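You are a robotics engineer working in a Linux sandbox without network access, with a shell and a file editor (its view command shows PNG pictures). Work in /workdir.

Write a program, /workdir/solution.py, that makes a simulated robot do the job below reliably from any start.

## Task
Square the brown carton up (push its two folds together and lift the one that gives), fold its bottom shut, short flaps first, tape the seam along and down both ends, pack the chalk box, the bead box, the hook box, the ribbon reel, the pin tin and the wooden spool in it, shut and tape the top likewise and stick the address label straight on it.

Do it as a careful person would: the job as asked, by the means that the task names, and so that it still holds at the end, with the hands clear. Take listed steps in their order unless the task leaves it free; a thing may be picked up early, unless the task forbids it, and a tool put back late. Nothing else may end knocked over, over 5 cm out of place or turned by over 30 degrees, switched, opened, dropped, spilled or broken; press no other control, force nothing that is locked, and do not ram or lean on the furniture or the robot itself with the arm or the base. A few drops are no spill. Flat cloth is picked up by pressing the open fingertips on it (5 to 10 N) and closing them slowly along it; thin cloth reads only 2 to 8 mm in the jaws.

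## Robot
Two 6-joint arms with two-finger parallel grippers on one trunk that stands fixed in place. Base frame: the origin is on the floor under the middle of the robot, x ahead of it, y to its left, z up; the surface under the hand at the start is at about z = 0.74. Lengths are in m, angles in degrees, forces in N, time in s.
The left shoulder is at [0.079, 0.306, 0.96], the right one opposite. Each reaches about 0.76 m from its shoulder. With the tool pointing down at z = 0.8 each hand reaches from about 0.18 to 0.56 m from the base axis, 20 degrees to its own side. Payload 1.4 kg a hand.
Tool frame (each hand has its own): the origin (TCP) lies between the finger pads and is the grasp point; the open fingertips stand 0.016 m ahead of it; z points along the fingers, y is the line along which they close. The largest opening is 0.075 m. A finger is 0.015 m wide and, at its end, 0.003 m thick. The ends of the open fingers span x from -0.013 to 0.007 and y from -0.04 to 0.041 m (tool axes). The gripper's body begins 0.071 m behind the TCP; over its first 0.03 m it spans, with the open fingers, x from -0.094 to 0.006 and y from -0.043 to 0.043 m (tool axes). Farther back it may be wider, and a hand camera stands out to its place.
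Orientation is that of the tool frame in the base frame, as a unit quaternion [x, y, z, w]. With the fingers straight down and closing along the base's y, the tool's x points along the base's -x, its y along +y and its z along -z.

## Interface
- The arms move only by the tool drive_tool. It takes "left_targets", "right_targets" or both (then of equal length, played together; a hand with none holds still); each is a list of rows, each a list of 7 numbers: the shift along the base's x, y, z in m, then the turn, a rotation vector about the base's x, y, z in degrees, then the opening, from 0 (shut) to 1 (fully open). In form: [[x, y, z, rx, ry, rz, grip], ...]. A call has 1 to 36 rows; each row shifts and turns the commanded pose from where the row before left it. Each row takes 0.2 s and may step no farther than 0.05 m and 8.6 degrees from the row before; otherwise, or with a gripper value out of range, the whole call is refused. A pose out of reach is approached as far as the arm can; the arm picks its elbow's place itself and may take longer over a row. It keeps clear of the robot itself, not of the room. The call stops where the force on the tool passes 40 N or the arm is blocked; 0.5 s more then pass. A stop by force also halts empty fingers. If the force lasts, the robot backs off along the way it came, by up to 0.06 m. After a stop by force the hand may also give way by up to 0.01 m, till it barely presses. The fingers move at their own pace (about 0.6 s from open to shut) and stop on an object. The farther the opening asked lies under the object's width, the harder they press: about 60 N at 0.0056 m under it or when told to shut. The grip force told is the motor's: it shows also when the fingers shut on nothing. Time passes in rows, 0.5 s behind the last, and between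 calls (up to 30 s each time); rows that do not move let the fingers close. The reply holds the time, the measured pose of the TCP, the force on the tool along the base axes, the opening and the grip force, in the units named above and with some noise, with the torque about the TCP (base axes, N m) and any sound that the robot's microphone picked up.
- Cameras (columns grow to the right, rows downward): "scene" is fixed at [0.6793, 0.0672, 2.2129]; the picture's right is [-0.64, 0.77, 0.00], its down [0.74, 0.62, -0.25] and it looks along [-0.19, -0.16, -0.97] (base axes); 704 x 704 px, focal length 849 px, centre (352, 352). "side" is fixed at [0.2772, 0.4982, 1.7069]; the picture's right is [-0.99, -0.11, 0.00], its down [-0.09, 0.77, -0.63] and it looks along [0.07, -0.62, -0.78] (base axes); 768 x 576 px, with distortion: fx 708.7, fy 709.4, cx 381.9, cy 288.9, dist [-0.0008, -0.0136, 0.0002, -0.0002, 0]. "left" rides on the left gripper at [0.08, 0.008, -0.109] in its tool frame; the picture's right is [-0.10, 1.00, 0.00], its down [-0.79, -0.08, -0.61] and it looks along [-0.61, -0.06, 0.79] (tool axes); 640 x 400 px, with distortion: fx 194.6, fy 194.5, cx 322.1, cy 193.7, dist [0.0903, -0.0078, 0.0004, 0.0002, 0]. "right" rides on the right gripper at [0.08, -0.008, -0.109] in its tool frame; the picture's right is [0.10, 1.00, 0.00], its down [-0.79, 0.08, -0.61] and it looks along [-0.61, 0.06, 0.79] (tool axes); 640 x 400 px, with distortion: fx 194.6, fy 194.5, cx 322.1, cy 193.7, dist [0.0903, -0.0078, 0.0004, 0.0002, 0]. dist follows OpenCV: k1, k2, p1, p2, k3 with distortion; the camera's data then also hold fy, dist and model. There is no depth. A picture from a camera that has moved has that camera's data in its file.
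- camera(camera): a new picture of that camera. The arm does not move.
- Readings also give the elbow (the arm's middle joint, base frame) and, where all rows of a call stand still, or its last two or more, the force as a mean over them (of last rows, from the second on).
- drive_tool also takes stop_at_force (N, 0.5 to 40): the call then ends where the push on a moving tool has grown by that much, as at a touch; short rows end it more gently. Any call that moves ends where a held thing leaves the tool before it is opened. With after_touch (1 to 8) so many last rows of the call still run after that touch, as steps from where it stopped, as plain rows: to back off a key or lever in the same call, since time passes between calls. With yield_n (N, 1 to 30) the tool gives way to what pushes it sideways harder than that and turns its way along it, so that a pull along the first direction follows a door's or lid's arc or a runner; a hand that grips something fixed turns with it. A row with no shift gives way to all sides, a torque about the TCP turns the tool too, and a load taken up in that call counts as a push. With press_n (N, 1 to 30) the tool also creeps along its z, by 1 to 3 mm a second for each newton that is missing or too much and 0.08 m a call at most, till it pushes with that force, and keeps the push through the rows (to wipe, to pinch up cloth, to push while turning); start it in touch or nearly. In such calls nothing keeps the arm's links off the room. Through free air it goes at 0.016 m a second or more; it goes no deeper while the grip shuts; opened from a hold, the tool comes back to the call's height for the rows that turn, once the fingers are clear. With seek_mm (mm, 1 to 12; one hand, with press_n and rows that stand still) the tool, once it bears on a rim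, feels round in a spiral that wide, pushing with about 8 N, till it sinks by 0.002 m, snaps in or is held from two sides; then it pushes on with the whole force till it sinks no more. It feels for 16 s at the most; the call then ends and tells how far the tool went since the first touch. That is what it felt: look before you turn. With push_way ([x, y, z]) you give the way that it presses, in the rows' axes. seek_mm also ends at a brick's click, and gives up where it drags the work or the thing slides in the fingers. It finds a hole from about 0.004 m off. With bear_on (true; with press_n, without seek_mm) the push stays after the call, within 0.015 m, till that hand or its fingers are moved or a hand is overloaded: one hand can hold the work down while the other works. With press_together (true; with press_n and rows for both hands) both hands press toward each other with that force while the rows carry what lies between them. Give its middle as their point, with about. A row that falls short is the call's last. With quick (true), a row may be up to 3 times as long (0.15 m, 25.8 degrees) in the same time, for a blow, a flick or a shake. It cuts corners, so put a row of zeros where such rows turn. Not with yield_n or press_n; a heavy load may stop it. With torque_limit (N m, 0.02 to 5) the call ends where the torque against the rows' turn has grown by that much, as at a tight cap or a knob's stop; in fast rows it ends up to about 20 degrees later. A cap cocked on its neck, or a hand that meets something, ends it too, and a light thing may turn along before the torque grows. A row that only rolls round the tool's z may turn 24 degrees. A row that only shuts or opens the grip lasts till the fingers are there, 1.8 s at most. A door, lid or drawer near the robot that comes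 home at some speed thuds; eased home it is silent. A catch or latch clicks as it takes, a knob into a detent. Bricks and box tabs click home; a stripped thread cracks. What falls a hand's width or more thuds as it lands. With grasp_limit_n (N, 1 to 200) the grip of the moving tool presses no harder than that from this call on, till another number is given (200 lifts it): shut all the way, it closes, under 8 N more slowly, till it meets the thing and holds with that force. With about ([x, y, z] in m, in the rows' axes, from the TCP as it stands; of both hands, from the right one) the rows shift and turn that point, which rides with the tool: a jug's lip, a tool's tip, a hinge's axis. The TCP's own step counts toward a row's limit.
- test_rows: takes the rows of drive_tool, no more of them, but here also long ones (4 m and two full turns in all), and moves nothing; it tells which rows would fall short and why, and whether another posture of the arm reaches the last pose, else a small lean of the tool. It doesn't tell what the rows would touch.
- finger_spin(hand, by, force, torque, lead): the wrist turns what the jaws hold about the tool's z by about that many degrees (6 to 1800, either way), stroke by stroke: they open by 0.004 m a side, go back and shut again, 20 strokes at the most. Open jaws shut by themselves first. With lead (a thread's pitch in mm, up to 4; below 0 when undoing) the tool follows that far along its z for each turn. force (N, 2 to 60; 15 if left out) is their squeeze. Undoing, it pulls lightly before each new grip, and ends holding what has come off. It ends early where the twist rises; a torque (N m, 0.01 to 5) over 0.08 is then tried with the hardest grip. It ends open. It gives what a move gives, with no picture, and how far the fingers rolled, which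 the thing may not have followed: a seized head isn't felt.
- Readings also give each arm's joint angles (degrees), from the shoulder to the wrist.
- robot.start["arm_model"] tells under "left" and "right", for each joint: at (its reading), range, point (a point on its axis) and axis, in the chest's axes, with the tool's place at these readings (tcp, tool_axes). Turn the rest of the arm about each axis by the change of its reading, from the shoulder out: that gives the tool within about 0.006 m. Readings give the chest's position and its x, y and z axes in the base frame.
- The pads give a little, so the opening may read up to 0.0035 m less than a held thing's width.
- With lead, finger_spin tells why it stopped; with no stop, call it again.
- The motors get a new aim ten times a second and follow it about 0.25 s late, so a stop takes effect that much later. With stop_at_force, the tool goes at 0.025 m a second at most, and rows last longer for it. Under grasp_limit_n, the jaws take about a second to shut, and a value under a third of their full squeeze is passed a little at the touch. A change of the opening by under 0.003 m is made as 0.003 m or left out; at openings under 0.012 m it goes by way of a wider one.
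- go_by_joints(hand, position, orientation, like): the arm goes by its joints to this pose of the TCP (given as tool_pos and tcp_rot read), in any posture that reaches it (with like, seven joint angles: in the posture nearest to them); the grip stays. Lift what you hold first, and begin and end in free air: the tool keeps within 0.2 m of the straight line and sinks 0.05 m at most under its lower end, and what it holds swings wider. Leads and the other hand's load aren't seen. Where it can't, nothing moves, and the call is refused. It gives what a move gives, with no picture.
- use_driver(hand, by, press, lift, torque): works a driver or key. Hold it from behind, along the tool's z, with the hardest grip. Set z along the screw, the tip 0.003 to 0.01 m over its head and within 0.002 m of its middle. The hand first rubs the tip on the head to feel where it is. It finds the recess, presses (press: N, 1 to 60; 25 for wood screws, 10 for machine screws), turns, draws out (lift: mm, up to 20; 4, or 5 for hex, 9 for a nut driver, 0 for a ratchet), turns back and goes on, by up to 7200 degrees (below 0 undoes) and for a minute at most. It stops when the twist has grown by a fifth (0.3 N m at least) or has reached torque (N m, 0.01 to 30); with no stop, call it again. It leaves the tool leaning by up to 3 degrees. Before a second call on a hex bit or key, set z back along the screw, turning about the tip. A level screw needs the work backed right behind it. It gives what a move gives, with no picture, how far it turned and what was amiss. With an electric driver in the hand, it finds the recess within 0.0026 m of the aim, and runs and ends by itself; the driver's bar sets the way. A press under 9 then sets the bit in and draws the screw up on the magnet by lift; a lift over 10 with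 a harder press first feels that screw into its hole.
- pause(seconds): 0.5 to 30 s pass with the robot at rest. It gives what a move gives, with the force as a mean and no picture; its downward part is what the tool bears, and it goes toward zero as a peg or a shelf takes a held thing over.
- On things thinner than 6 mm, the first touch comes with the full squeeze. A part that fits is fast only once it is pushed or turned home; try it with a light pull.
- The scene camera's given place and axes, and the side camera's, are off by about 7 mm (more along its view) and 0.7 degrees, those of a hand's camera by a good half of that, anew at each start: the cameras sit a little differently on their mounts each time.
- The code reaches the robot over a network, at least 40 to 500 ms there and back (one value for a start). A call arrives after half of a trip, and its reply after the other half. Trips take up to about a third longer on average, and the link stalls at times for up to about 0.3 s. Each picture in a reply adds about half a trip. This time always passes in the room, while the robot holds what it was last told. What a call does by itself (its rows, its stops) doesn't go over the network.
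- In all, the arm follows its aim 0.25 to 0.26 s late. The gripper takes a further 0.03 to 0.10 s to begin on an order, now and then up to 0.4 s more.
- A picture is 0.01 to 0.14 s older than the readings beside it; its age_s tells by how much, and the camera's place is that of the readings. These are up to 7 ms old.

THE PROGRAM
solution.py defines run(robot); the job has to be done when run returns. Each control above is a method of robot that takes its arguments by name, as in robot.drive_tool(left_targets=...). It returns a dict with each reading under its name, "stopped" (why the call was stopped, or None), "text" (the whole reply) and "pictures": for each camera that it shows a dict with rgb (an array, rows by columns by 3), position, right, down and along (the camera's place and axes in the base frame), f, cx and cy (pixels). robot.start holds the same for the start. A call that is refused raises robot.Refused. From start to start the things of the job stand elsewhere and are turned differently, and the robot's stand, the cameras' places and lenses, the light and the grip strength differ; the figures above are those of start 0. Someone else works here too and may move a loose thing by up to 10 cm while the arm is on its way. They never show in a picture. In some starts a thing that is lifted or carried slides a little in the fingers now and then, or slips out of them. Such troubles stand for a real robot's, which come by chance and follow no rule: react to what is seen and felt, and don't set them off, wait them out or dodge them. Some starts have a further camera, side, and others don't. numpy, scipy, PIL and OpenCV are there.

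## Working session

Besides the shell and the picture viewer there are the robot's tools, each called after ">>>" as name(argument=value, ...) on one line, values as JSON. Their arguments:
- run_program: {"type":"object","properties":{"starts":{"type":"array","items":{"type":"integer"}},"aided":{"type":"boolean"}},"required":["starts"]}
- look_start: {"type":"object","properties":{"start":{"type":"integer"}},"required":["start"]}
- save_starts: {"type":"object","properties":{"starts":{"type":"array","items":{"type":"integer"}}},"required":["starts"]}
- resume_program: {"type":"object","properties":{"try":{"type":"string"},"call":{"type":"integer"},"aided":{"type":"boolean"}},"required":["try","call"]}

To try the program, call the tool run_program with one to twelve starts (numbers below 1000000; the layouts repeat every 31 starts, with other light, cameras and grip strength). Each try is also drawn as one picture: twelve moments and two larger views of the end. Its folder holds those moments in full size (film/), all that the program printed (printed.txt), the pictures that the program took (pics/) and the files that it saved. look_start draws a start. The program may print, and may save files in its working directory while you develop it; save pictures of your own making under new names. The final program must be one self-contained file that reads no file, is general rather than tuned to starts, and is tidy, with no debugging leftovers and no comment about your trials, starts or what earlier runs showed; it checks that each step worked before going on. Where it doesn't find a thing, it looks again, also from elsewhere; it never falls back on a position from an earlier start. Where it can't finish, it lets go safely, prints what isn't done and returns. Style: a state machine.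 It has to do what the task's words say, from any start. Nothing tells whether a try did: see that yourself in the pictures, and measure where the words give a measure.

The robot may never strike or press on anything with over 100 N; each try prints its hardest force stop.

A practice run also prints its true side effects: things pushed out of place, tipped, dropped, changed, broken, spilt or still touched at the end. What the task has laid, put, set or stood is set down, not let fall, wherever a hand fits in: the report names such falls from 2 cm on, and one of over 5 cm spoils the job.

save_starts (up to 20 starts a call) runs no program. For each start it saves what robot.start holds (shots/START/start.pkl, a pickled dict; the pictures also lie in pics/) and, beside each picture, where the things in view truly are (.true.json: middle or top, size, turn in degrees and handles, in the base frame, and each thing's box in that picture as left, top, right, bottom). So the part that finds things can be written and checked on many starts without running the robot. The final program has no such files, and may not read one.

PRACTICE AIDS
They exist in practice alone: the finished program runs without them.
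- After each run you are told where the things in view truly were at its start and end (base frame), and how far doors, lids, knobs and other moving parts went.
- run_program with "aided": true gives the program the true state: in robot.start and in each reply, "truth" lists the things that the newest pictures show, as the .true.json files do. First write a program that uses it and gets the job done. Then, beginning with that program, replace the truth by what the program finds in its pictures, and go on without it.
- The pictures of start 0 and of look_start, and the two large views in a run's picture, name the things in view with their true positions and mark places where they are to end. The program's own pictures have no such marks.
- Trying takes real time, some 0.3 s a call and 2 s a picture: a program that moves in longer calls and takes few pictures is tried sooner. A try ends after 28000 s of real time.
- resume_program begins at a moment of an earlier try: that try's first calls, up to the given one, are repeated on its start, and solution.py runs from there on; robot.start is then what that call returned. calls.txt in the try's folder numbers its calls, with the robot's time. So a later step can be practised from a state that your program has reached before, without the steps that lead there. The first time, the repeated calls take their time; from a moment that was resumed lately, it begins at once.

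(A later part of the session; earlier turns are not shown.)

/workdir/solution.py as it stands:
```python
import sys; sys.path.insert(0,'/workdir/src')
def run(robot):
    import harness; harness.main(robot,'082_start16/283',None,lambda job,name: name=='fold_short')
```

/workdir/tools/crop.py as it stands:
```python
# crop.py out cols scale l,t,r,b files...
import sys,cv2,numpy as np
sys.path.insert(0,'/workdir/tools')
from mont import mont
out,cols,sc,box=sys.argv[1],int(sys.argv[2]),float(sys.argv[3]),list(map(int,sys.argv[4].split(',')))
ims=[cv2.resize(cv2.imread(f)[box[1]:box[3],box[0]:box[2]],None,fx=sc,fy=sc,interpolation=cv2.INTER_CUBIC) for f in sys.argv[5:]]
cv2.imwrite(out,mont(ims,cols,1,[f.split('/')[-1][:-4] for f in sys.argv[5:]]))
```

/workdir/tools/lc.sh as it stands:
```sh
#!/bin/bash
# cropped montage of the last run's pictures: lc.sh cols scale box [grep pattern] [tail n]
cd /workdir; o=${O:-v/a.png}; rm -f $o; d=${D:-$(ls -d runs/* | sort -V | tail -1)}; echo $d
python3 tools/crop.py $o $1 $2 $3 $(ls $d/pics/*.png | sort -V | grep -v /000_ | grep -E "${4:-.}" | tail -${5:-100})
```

>>> resume_program(try="082_start16", call=283, aided=true)

```text
start 16: the program ran to its end; ended at 902 s after 195 calls; force stops 0; side effects: none; picture: runs/090_start16/film.png
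truly, at the start (base frame, m): brown carton middle [0.431, -0.122, 0.742], turned -86.0 degrees; chalk box middle [0.266, 0.022, 0.752], turned -166.0 degrees; brown carton inside top [0.387, -0.125, 0.818], turned -86.0 degrees; bead box middle [0.279, 0.111, 0.757], turned 15.0 degrees; hook box middle [0.496, 0.079, 0.75], turned 34.0 degrees; ribbon reel middle [0.31, 0.235, 0.754], turned 18.0 degrees; pin tin middle [0.382, 0.17, 0.753], turned -86.0 degrees; wooden spool middle [0.418, 0.228, 0.76], turned -174.0 degrees; address label middle [0.594, 0.14, 0.815], turned -86.0 degrees; brown carton left bottom flap middle [0.344, -0.093, 0.748], turned to 0.0 degrees (shut 90.0, open 0.0); brown carton front bottom flap middle [0.343, -0.128, 0.742], turned to 0.0 degrees (shut 90.0, open 0.0); spool rod middle [0.377, 0.305, 0.794], turned -86.0 degrees; brown carton left wall middle [0.429, -0.087, 0.748], turned to 2.0 degrees (shut 90.0, open 0.0); brown carton back bottom flap middle [0.353, -0.278, 0.751], turned to 0.0 degrees (shut 90.0, open 0.0); cone holder middle [0.284, 0.294, 0.757], turned -86.0 degrees; spool rod middle [0.418, 0.308, 0.794], turned -86.0 degrees
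truly, at the end (base frame, m): brown carton middle [0.505, -0.194, 0.792], turned -72.0 degrees; chalk box middle [0.479, -0.256, 0.759], turned -71.0 degrees; brown carton inside top [0.432, -0.218, 0.748], turned -72.0 degrees; bead box middle [0.466, -0.21, 0.761], turned 18.0 degrees; hook box middle [0.455, -0.154, 0.757], turned -65.0 degrees; ribbon reel middle [0.399, -0.179, 0.761], turned -55.0 degrees; pin tin middle [0.356, 0.042, 0.753], turned -127.0 degrees; wooden spool middle [0.418, 0.232, 0.76], turned -174.0 degrees; address label middle [0.594, 0.14, 0.815], turned -86.0 degrees; spool rod middle [0.377, 0.305, 0.794], turned -86.0 degrees; brown carton back top flap middle [0.362, -0.248, 0.881], turned to 0.3 degrees (shut 90.0, open 0.0); cone holder middle [0.276, 0.413, 0.757], turned -86.0 degrees; spool rod middle [0.418, 0.308, 0.794], turned -86.0 degrees; cone holder middle [0.272, 0.473, 0.757], turned -86.0 degrees; cone holder middle [0.28, 0.354, 0.757], turned -86.0 degrees; spool rod middle [0.46, 0.311, 0.794], turned -86.0 degrees
truly, parts that move: brown carton left bottom flap turns from 90 (shut) to 0 (open) degrees: 0 at the start, 0 to 90 on the way, 89.9 at the end; brown carton front bottom flap turns from 90 (shut) to 0 (open) degrees: 0 at the start, 0 to 90.3 on the way, 90.2 at the end; brown carton left wall turns from 90 (shut) to 0 (open) degrees: 2 at the start, 2 to 87.4 on the way, 87.4 at the end; brown carton back bottom flap turns from 90 (shut) to 0 (open) degrees: 0 at the start, 0 to 90.3 on the way, 90.2 at the end; brown carton right bottom flap turns from 90 (shut) to 0 (open) degrees: 90 at the start, 89.9 to 90 on the way, 89.9 at the end; brown carton right wall turns from 90 (shut) to 0 (open)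 degrees: 87.4 at the start, 87.4 to 87.4 on the way, 87.4 at the end; brown carton left top flap turns from 90 (shut) to 0 (open) degrees: 0 at the start, 0 to 0 on the way, 0 at the end; brown carton front top flap turns from 90 (shut) to 0 (open) degrees: 0.8 at the start, -1.5 to 4.6 on the way, -1.5 at the end
80 hook box left 0.86 [ 1 -1] 2
    width 0.0372 [-0.0006 -0.0004 -0.001 ]
== fetch call 390 t744 cpu8
  fit@393 slr (0.436 -0.220 -72) sk93 L1 N2 F1 sup0.87 n276 | [0 0 2] y-72.0 t90 sk87 lB90
    lift hook box right 180.0 (26, 0)
  see@396 hook box right 0.85 [ 1 -2] 0
    width 0.0374 [ 0.0006 -0.0007 -0.0014]
== stow call 402 t764 cpu9
  fit@406 slr (0.436 -0.221 -72) sk93 L1 N2 F1 sup0.73 n275 | [ 0 -1  2] y-72.0 t90 sk87 bT1 lB90
    inside (0.035, 0, 26, 0, 27) [ 0.0011  0.0013 -0.0018] [-0.7 -0.9  2.8] None
  peek@411 [-1 -1  2] y-72.0 t90 sk87 bB90 fB90 lB90 
== fetch call 413 t788 cpu10
  fit@416 slr (0.435 -0.221 -72) sk93 L1 N2 F1 sup0.79 n331 | [-1 -1  2] y-72.0 t90 sk87 bT1 lB90 rT-1
    lift ribbon reel left 0 (0, 0, np.float64(10.5))
  see@418 ribbon reel left 0.90 [ 0 -1] 0
    width 0.054 [-0.0006  0.0016 -0.0017]
== fetch call 429 t813 cpu10
  fit@432 slr (0.436 -0.221 -72) sk93 L1 N2 F1 sup0.73 n294 | [ 0 -1  2] y-72.0 t90 sk87 lB90
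    lift ribbon reel right -41.4237 (22, 0)
  see@435 ribbon reel right 0.88 [-1  0] 0
    width 0.0511 [-0.0004 -0.0006  0.0004]
== stow call 441 t834 cpu11
  fit@445 slr (0.435 -0.221 -72) sk93 L1 N2 F1 sup0.85 n256 | [-1 -1  2] y-72.0 t90 sk87 bT1 lB90 rT-1
    inside (-0.02, 0, 22, 0, 0) [-0.0043  0.0007  0.0108] [ 1.5  0.7 -0.8] stopped in row 25 (right hand): the force on the tool changed by as much as was asked; the commanded pose now lies on the row's line, as far along as the tool got
  peek@450 [-1 -1  2] y-72.0 t90 sk87 bB90 fB90 lB90 
== fetch call 452 t858 cpu11
  fit@455 slr (0.434 -0.222 -72) sk93 L1 N2 F1 sup0.81 n274 | [1 0 2] y-72.0 t90 sk87 fT-2 lB90 rT-2
    lift pin tin left 0 (0, 0, np.float64(0.0))
  see@457 pin tin left 0.84 [1 0] 0
    width 0.0451 [ 0.0002  0.0011 -0.0005]
== fetch call 467 t884 cpu12
  fit@470 slr (0.434 -0.221 -72) sk93 L1 N2 F1 sup0.76 n321 | [1 1 2] y-72.0 t90 sk87 fT-2 lB90
    lift pin tin right -41.4237 (24, 0)
  see@473 pin tin right 0.27 [-15  -3] 0
    ~~~~~~~~~~~~~~^^^^^^^^^^^^^^^^^^^^^^^^^^^^^^^^^^^^^^^^^^^^^^^
  File "/workdir/src/job4.py", line 18, in lift_item
    T = grip(self.approach(hand, name, lambda seen: over_item(grip(seen)), opening))
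             ~~~~~~~~~~~~~^^^^^^^^^^^^^^^^^^^^^^^^^^^^^^^^^^^^^^^^^^^^^^^^^^^^^^^^^
  File "/workdir/src/job1.py", line 100, in approach
    raise Trouble('the %s is not where it was seen' % name)
kin.Trouble: the pin tin is not where it was seen

END call 478 t901 cpu13 mem152 [0.505, -0.194, 0.792] y-72.0 t90
```

```bash
cd /workdir; cut -c1-200 runs/090_start16/printed.txt | head -48; tools/lc.sh 3 1 0,0,640,400 'right' 9; ls runs/090_start16/pics | grep right.png | tail -9 | tr '\n' ' '
```

```text
== lay_on_side call 283 t0 cpu0
    swing {'left': (45, 30, -30), 'right': (45, 30, -30)}
  fit@288 slr (0.504 -0.201 -76) sk87 L90 R90 N89 F88 sup0.65 n623 | [2 2 0] y-76.0 t90 sk87 lB90 rB90
  fit@293 slr (0.508 -0.200 -75) sk87 L90 R90 N89 F88 sup0.61 n550 | [ 0  1 -1] y-76.0 t101 sk87 lB90 rB90
  fit@293 slr (0.512 -0.199 -75) sk87 L90 R90 N89 F88 sup0.59 n522 | [3 2 2] y-76.0 t101 sk87 lB90 rB90
  peek@295 [ 0  1 -7] y-76.0 t170 sk87 fB90 lB90 
  fit@301 slr (0.411 -0.225 -77) sk92  sup0.74 n549 | [0 0 0] y-77.0 t180 sk87 fB90 lB90
== stand call 301 t567 cpu2
    goal [ 0.44   -0.22    0.7945] -72.0
    raise (44, 90, 0.02)
  fit@306 slr (0.412 -0.225 -77) sk92 N1 sup0.68 n545 | [ 0 -1  0] y-77.0 t180 sk87 bT1 fB90
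  fit@317 slr (0.437 -0.218 -72) sk93 L1 N2 F1 sup0.86 n605 | [0 2 2] y-72.0 t90 sk87 bT1
== fetch call 317 t601 cpu4
  fit@320 slr (0.437 -0.219 -72) sk93 L1 N2 F1 sup0.84 n600 | [0 1 2] y-72.0 t90 sk87 bT1
    lift chalk box left 0 (15, 0, np.float64(0.0))
  see@322 chalk box left 0.83 [ 0 -1] 1
    width 0.0437 [-0.0006 -0.     -0.0016]
== fetch call 331 t626 cpu5
  fit@334 slr (0.437 -0.219 -72) sk93 L1 N2 F1 sup0.69 n389 | [0 1 2] y-72.0 t90 sk87 bT1 lB90
    lift chalk box right 180.0 (24, 0)
  see@337 chalk box right 0.85 [ 0 -1] 1
    width 0.0437 [-0.0003 -0.0003 -0.001 ]
== stow call 342 t648 cpu6
  fit@347 slr (0.436 -0.220 -72) sk93 L1 N2 F1 sup0.74 n321 | [-1  1  2] y-72.0 t90 sk87 bT1 rB90
    inside (0.035, 180, 24, 0, 24) [-0.0012 -0.0002 -0.0005] [-0.4 -0.2  0.1] None
  peek@352 [-1  1  2] y-72.0 t90 sk87 bB90 fB90 lB90 rB90 
== fetch call 354 t677 cpu6
  fit@357 slr (0.435 -0.220 -72) sk93 L1 N2 F1 sup0.81 n374 | [-1  0  2] y-72.0 t90 sk87 bT1 rB90
    lift bead box right 90.0 (4, 0)
  see@359 bead box right 0.85 [-1  1] 1
    width 0.0492 [-0.001   0.0007 -0.0009]
== stow call 364 t693 cpu7
  fit@368 slr (0.436 -0.220 -72) sk93 L1 N2 F1 sup0.77 n357 | [-1  0  2] y-72.0 t90 sk87 bT1
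    inside (0.035, 180, 4, 0, 18) [-0.0014  0.0016 -0.0008] [-0.1  0.2  0. ] None
  peek@373 [-1  0  2] y-72.0 t90 sk87 bB90 fB90 lB90 rB90 
== fetch call 375 t716 cpu7
  fit@378 slr (0.436 -0.221 -72) sk93 L1 N2 F1 sup0.84 n393 | [0 0 2] y-72.0 t90 sk87 bT1
    lift hook box left 0 (-15, 0, np.float64(0.0))
  see@380 hook box left 0.86 [ 1 -1] 2
    width 0.0372 [-0.0006 -0.0004 -0.001 ]
== fetch call 390 t744 cpu8
  fit@393 slr (0.436 -0.220 -72) sk93 L1 N2 F1 sup0.87 n276 | [0 0 2] y-72.0 t90 sk87 lB90
    lift hook box right 180.0 (26, 0)
  see@396 hook box right 0.85 [ 1 -2] 0
    width 0.0374 [ 0.0006 -0.0007 -0.0014]
== stow call 402 t764 cpu9
  fit@406 slr (0.436 -0.221 -72) sk93 L1 N2 F1 sup0.73 n275 | [ 0 -1  2] y-72.0 t90 sk87 bT1 lB90
    inside (0.035, 0, 26, 0, 27) [ 0.0011  0.0013 -0.0018] [-0.7 -0.9  2.8] None
runs/090_start16
466_right.png 482_right.png 485_right.png 495_right.png 500_right.png 505_right.png 520_right.png 523_right.png 528_right.png 
```

View /workdir/v/a.png

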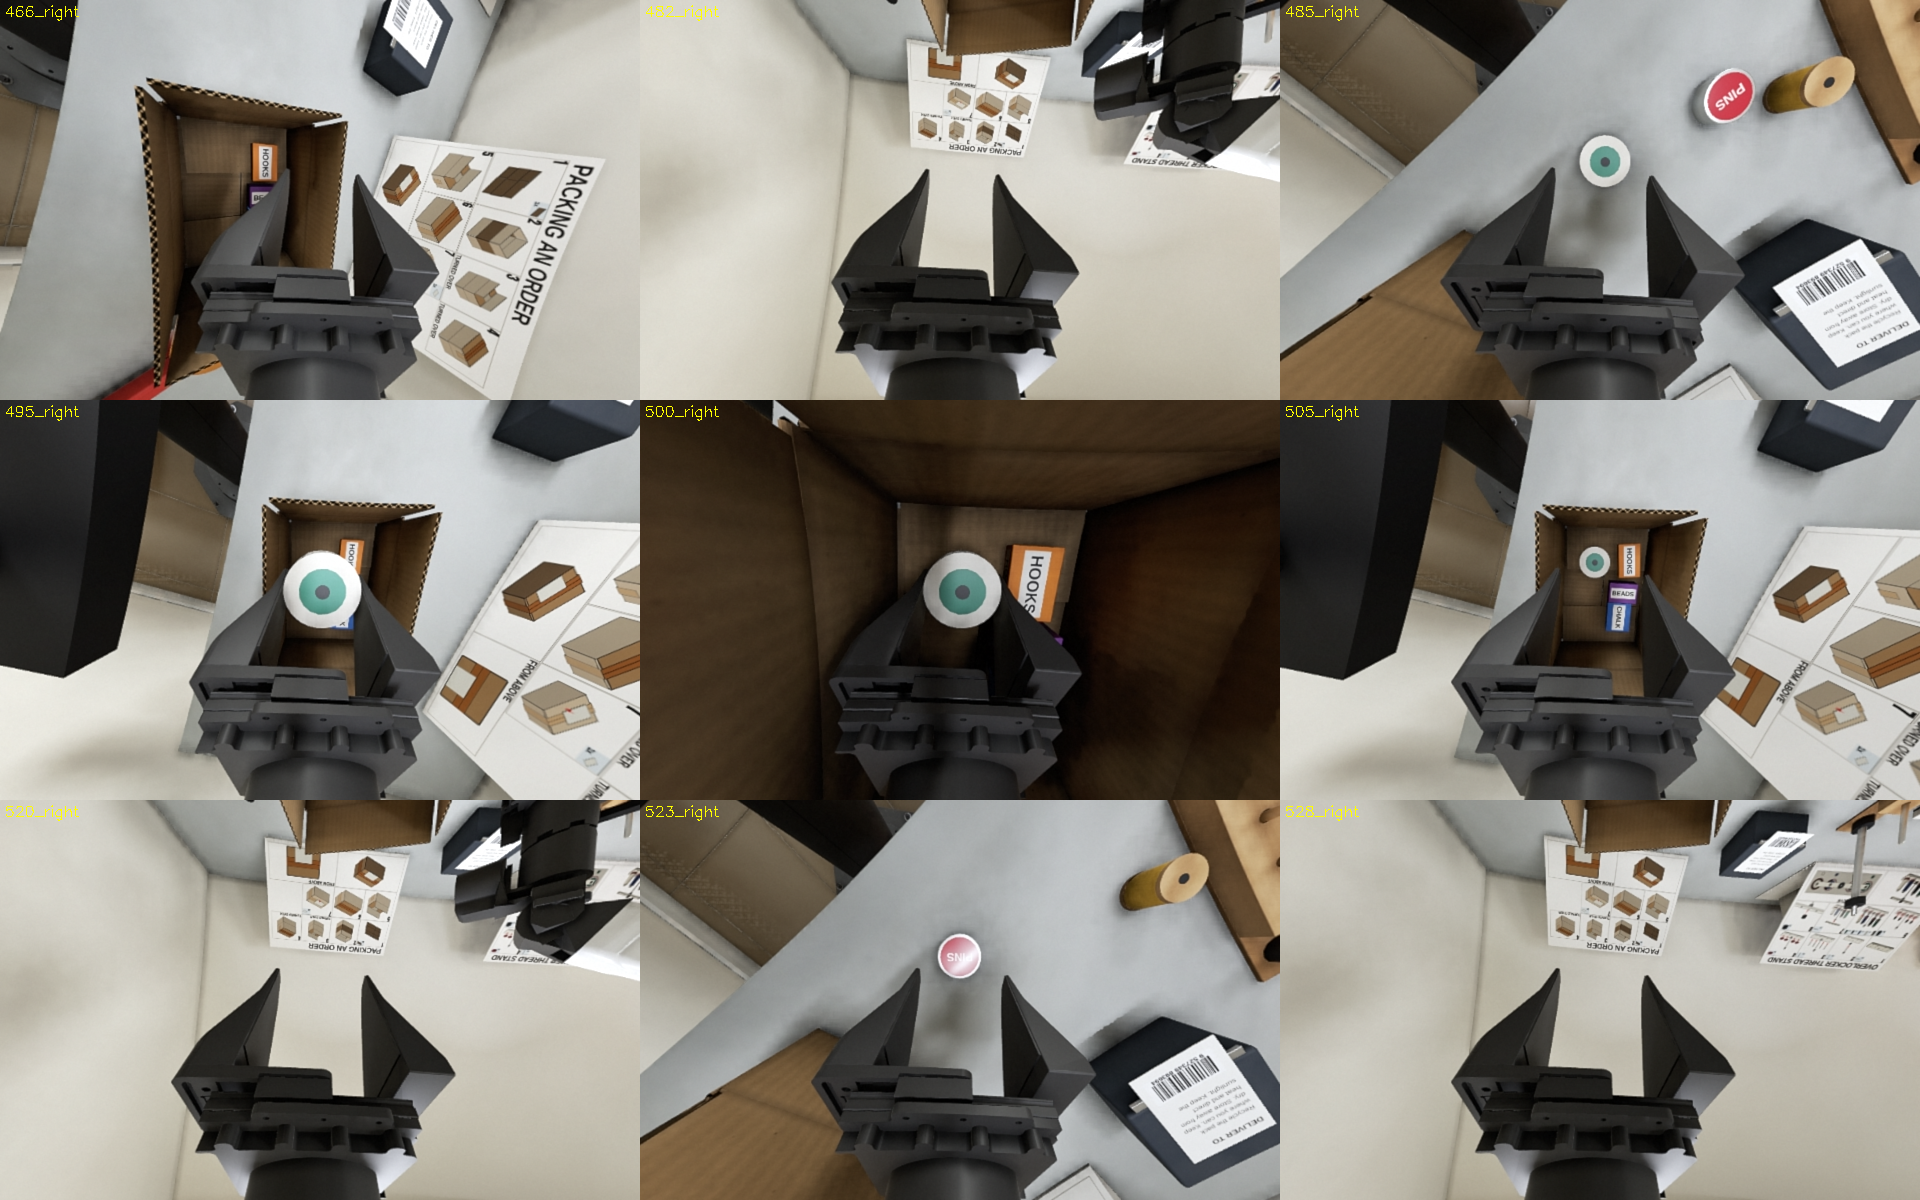

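```bash
cd /workdir; ls runs/071*/ runs/070*/; cat runs/070*/solution.py 2>/dev/null | head -60; cat runs/071*/solution.py | head -70; cut -c1-220 runs/071*/printed.txt | tail -40
```

```text
runs/070_start16/:
calls.txt
film
film.png
log.pkl
log.txt
pics
printed.txt
solution.py

runs/071_start16/:
calls.txt
film
film.png
log.pkl
log.txt
pics
printed.txt
solution.py
import sys; sys.path.insert(0,'/workdir/src')
from dev import *
def run(robot):
    a=Arms(robot); eye=Eye(robot); h='right'; a.opening[h]=0; l='left'; a.opening[l]=0
    e=aim(-74,0); f=np.cross(UP,e); c=vec(0.522,-0.153,0.897)
    a.run({k:between(a.cmd[k],shifted(a.cmd[k],-SIDE[k]*0.035*e+0.02*UP)) for k in HANDS})
    box=[standing(c-0.037*f,-74,(0.227,0.18,0.157)),standing((0.45,-0.45),40,(0.35,0.15,0.06)),standing((0.4,0.24),0,(0.5,0.5,0.035)),standing((0.62,0.14),0,(0.13,0.12,0.08)),standing((0.54,0.31),0,(0.04,0.04,0.23)),WALL16]
    a.park(h,box)
    d=aim(4,0); p=vec(0.594,0.14,0.815)-0.057*d
    R=max((axes(aim(4,15),s*UP) for s in (1,-1)),key=lambda R:comfort(l,frame(p,R),0.03,box[2:3]+box[4:])); print(np.round(R,2))
    T=frame(p+0.008*UP+0.002*d,R)
    a.travel(l,shifted(T,-0.04*d),box,0.035); a.settle(l,shifted(T,-0.04*d)); eye.pic(l)
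    a.line(l,T,0.008); a.settle(l,T); eye.pic(l); a.grip(l,0,grasp_limit_n=30); eye.pic(l); brief(a,l)
    for dd in (-0.02*d+0.005*UP,-0.03*d+0.015*UP,-0.03*d+0.04*UP,0.08*UP):
        print(a.play({l:between(a.cmd[l],shifted(a.cmd[l],dd),0.006)}),heard(a)); brief(a,l); eye.pic(l); print(eye.new.get('address label'))
    eye.pic('side')
import sys; sys.path.insert(0,'/workdir/src')
from dev import *
def run(robot):
    a=Arms(robot); eye=Eye(robot); h='right'; a.opening[h]=0; l='left'; a.opening[l]=0
    e=aim(-74,0); f=np.cross(UP,e); c=vec(0.522,-0.153,0.897)
    box=[standing(c-0.037*f,-74,(0.227,0.18,0.157)),standing((0.45,-0.45),40,(0.35,0.15,0.06)),standing((0.4,0.24),0,(0.5,0.5,0.035)),standing((0.62,0.14),0,(0.13,0.12,0.08)),standing((0.54,0.31),0,(0.04,0.04,0.23)),WALL16]
    d=aim(4,0); a.cmd[l]=lastcmd('070',l,-5)
    def rep(cam=l):
        eye.pic(cam); t=eye.new.get('address label',{}); print(np.round(a.pose(l)[:3,3],3),a.force(l),a.width(l),[t.get(k) for k in ('centre','yaw','tilt','foot_top_z')],eye.new.get('label feeder',{}).get('centre'),heard(a))
    def mv(dd,k=l,step=0.005):
        s=a.play({k:between(a.cmd[k],shifted(a.cmd[k],dd),step)})
        if s: print(s)
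    for dd in (0.015*UP+0.003*d,0.015*UP+0.003*d,0.015*UP+0.003*d,0.015*UP+0.003*d,0.02*UP,0.12*UP): mv(dd); rep()
    T=frame(c-0.085*e+0.10*UP,axes(aim(-74,12),UP)); a.line(l,T); a.settle(l,T); rep()
    R=RZ(35,55); P=tipped(c+0.0*e+0.06*UP,R)
    a.travel(h,shifted(P,0.06*e),box,0); a.settle(h,shifted(P,0.06*e)); rep(h)
    for z in (0.04,0.02,0.015,0.01): mv(-z*UP); rep(h)
    a.line(h,P); mv(-0.065*UP,h); brief(a,h); rep(h)
    a.grip(l,0.012); rep(h); mv(-0.04*e); rep(h); mv(-0.04*e+0.03*UP); rep(h)
    mv(0.04*UP,h); rep(h); eye.pic('scene')
[0.541 0.136 0.83 ] [ 0.1 -0.2 -6.7] 0.0053 [[0.594, 0.14, 0.817], -86.0, 0, [0.815, 0.82]] [0.62, 0.142, 0.777] []
[0.541 0.134 0.832] [  3.   -1.  -10.4] 0.006 [[0.594, 0.14, 0.818], -86.0, 0, [0.815, 0.821]] [0.62, 0.142, 0.777] []
[0.541 0.134 0.84 ] [  5.5   0.2 -12.3] 0.0058 [[0.594, 0.141, 0.823], -86.0, 3, [0.816, 0.829]] [0.617, 0.142, 0.781] []
[0.55  0.136 0.879] [ 0.1 -0.2 -1.6] 0.0002 [[0.598, 0.139, 0.845], -89.0, 32, [0.815, 0.875]] [0.617, 0.143, 0.777] []
[0.551 0.136 0.902] [ 0.3 -0.1 -0.8] 0.0002 [[0.598, 0.14, 0.866], -88.0, 33, [0.835, 0.897]] [0.617, 0.143, 0.777] []
[0.551 0.138 1.02 ] [ 0.3  0.4 -1.7] 0.0002 [[0.598, 0.14, 0.985], -88.0, 33, [0.954, 1.015]] [0.617, 0.143, 0.777] []
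[ 0.499 -0.072  0.999] [-1.7  1.1  0.5] 0.0002 [[0.524, -0.116, 0.959], -165.0, 31, [0.932, 0.985]] None []
[ 0.499 -0.072  0.999] [-2.1  0.5  0. ] 0.0002 [[0.524, -0.116, 0.959], -165.0, 31, [0.933, 0.985]] None []
[ 0.5   -0.072  0.959] [-0.2 -0.2  0.6] 0.0002 [[0.525, -0.118, 0.921], -165.0, 28, [0.897, 0.945]] None []
[ 0.5   -0.071  0.938] [-0.3 -0.5  1.8] 0.0002 [[0.525, -0.121, 0.911], -165.0, 15, [0.897, 0.925]] None []
[ 0.499 -0.073  0.924] [0.  0.1 1. ] 0.0002 [[0.526, -0.122, 0.904], -165.0, 1, [0.897, 0.911]] None []
[ 0.5   -0.073  0.921] [-0.8  0.4  3.7] 0.0002 [[0.527, -0.124, 0.903], -166.0, 1, [0.898, 0.908]] None []
 r [ 0.516 -0.157  0.918] err [ 1  1 13] F [-6.0, -3.4, 18.6] w 0.0
[ 0.501 -0.073  0.92 ] [ 1.3 -1.1  2.4] 0.0002 [[0.528, -0.123, 0.902], -165.0, 1, [0.897, 0.908]] None []
[ 0.501 -0.075  0.927] [-0.9  0.2  5.3] 0.0118 [[0.529, -0.123, 0.904], -165.0, 4, [0.897, 0.91]] None []
[ 0.489 -0.036  0.925] [ 1.  -2.4  0.7] 0.012 [[0.529, -0.122, 0.899], -165.0, 2, [0.897, 0.9]] None []
[0.478 0.004 0.943] [ 1.6 -0.9 -0.2] 0.0122 [[0.529, -0.122, 0.898], -165.0, 2, [0.897, 0.9]] None []
[0.478 0.004 0.944] [ 0.4 -0.2 -1.5] 0.0122 [[0.528, -0.122, 0.897], -165.0, 0, [0.897, 0.898]] None []
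```

```bash
cd /workdir; D=$(ls -d runs/071*) tools/lc.sh 3 1 0,0,640,400 'left|right' 9
```

```text
runs/071_start16
```

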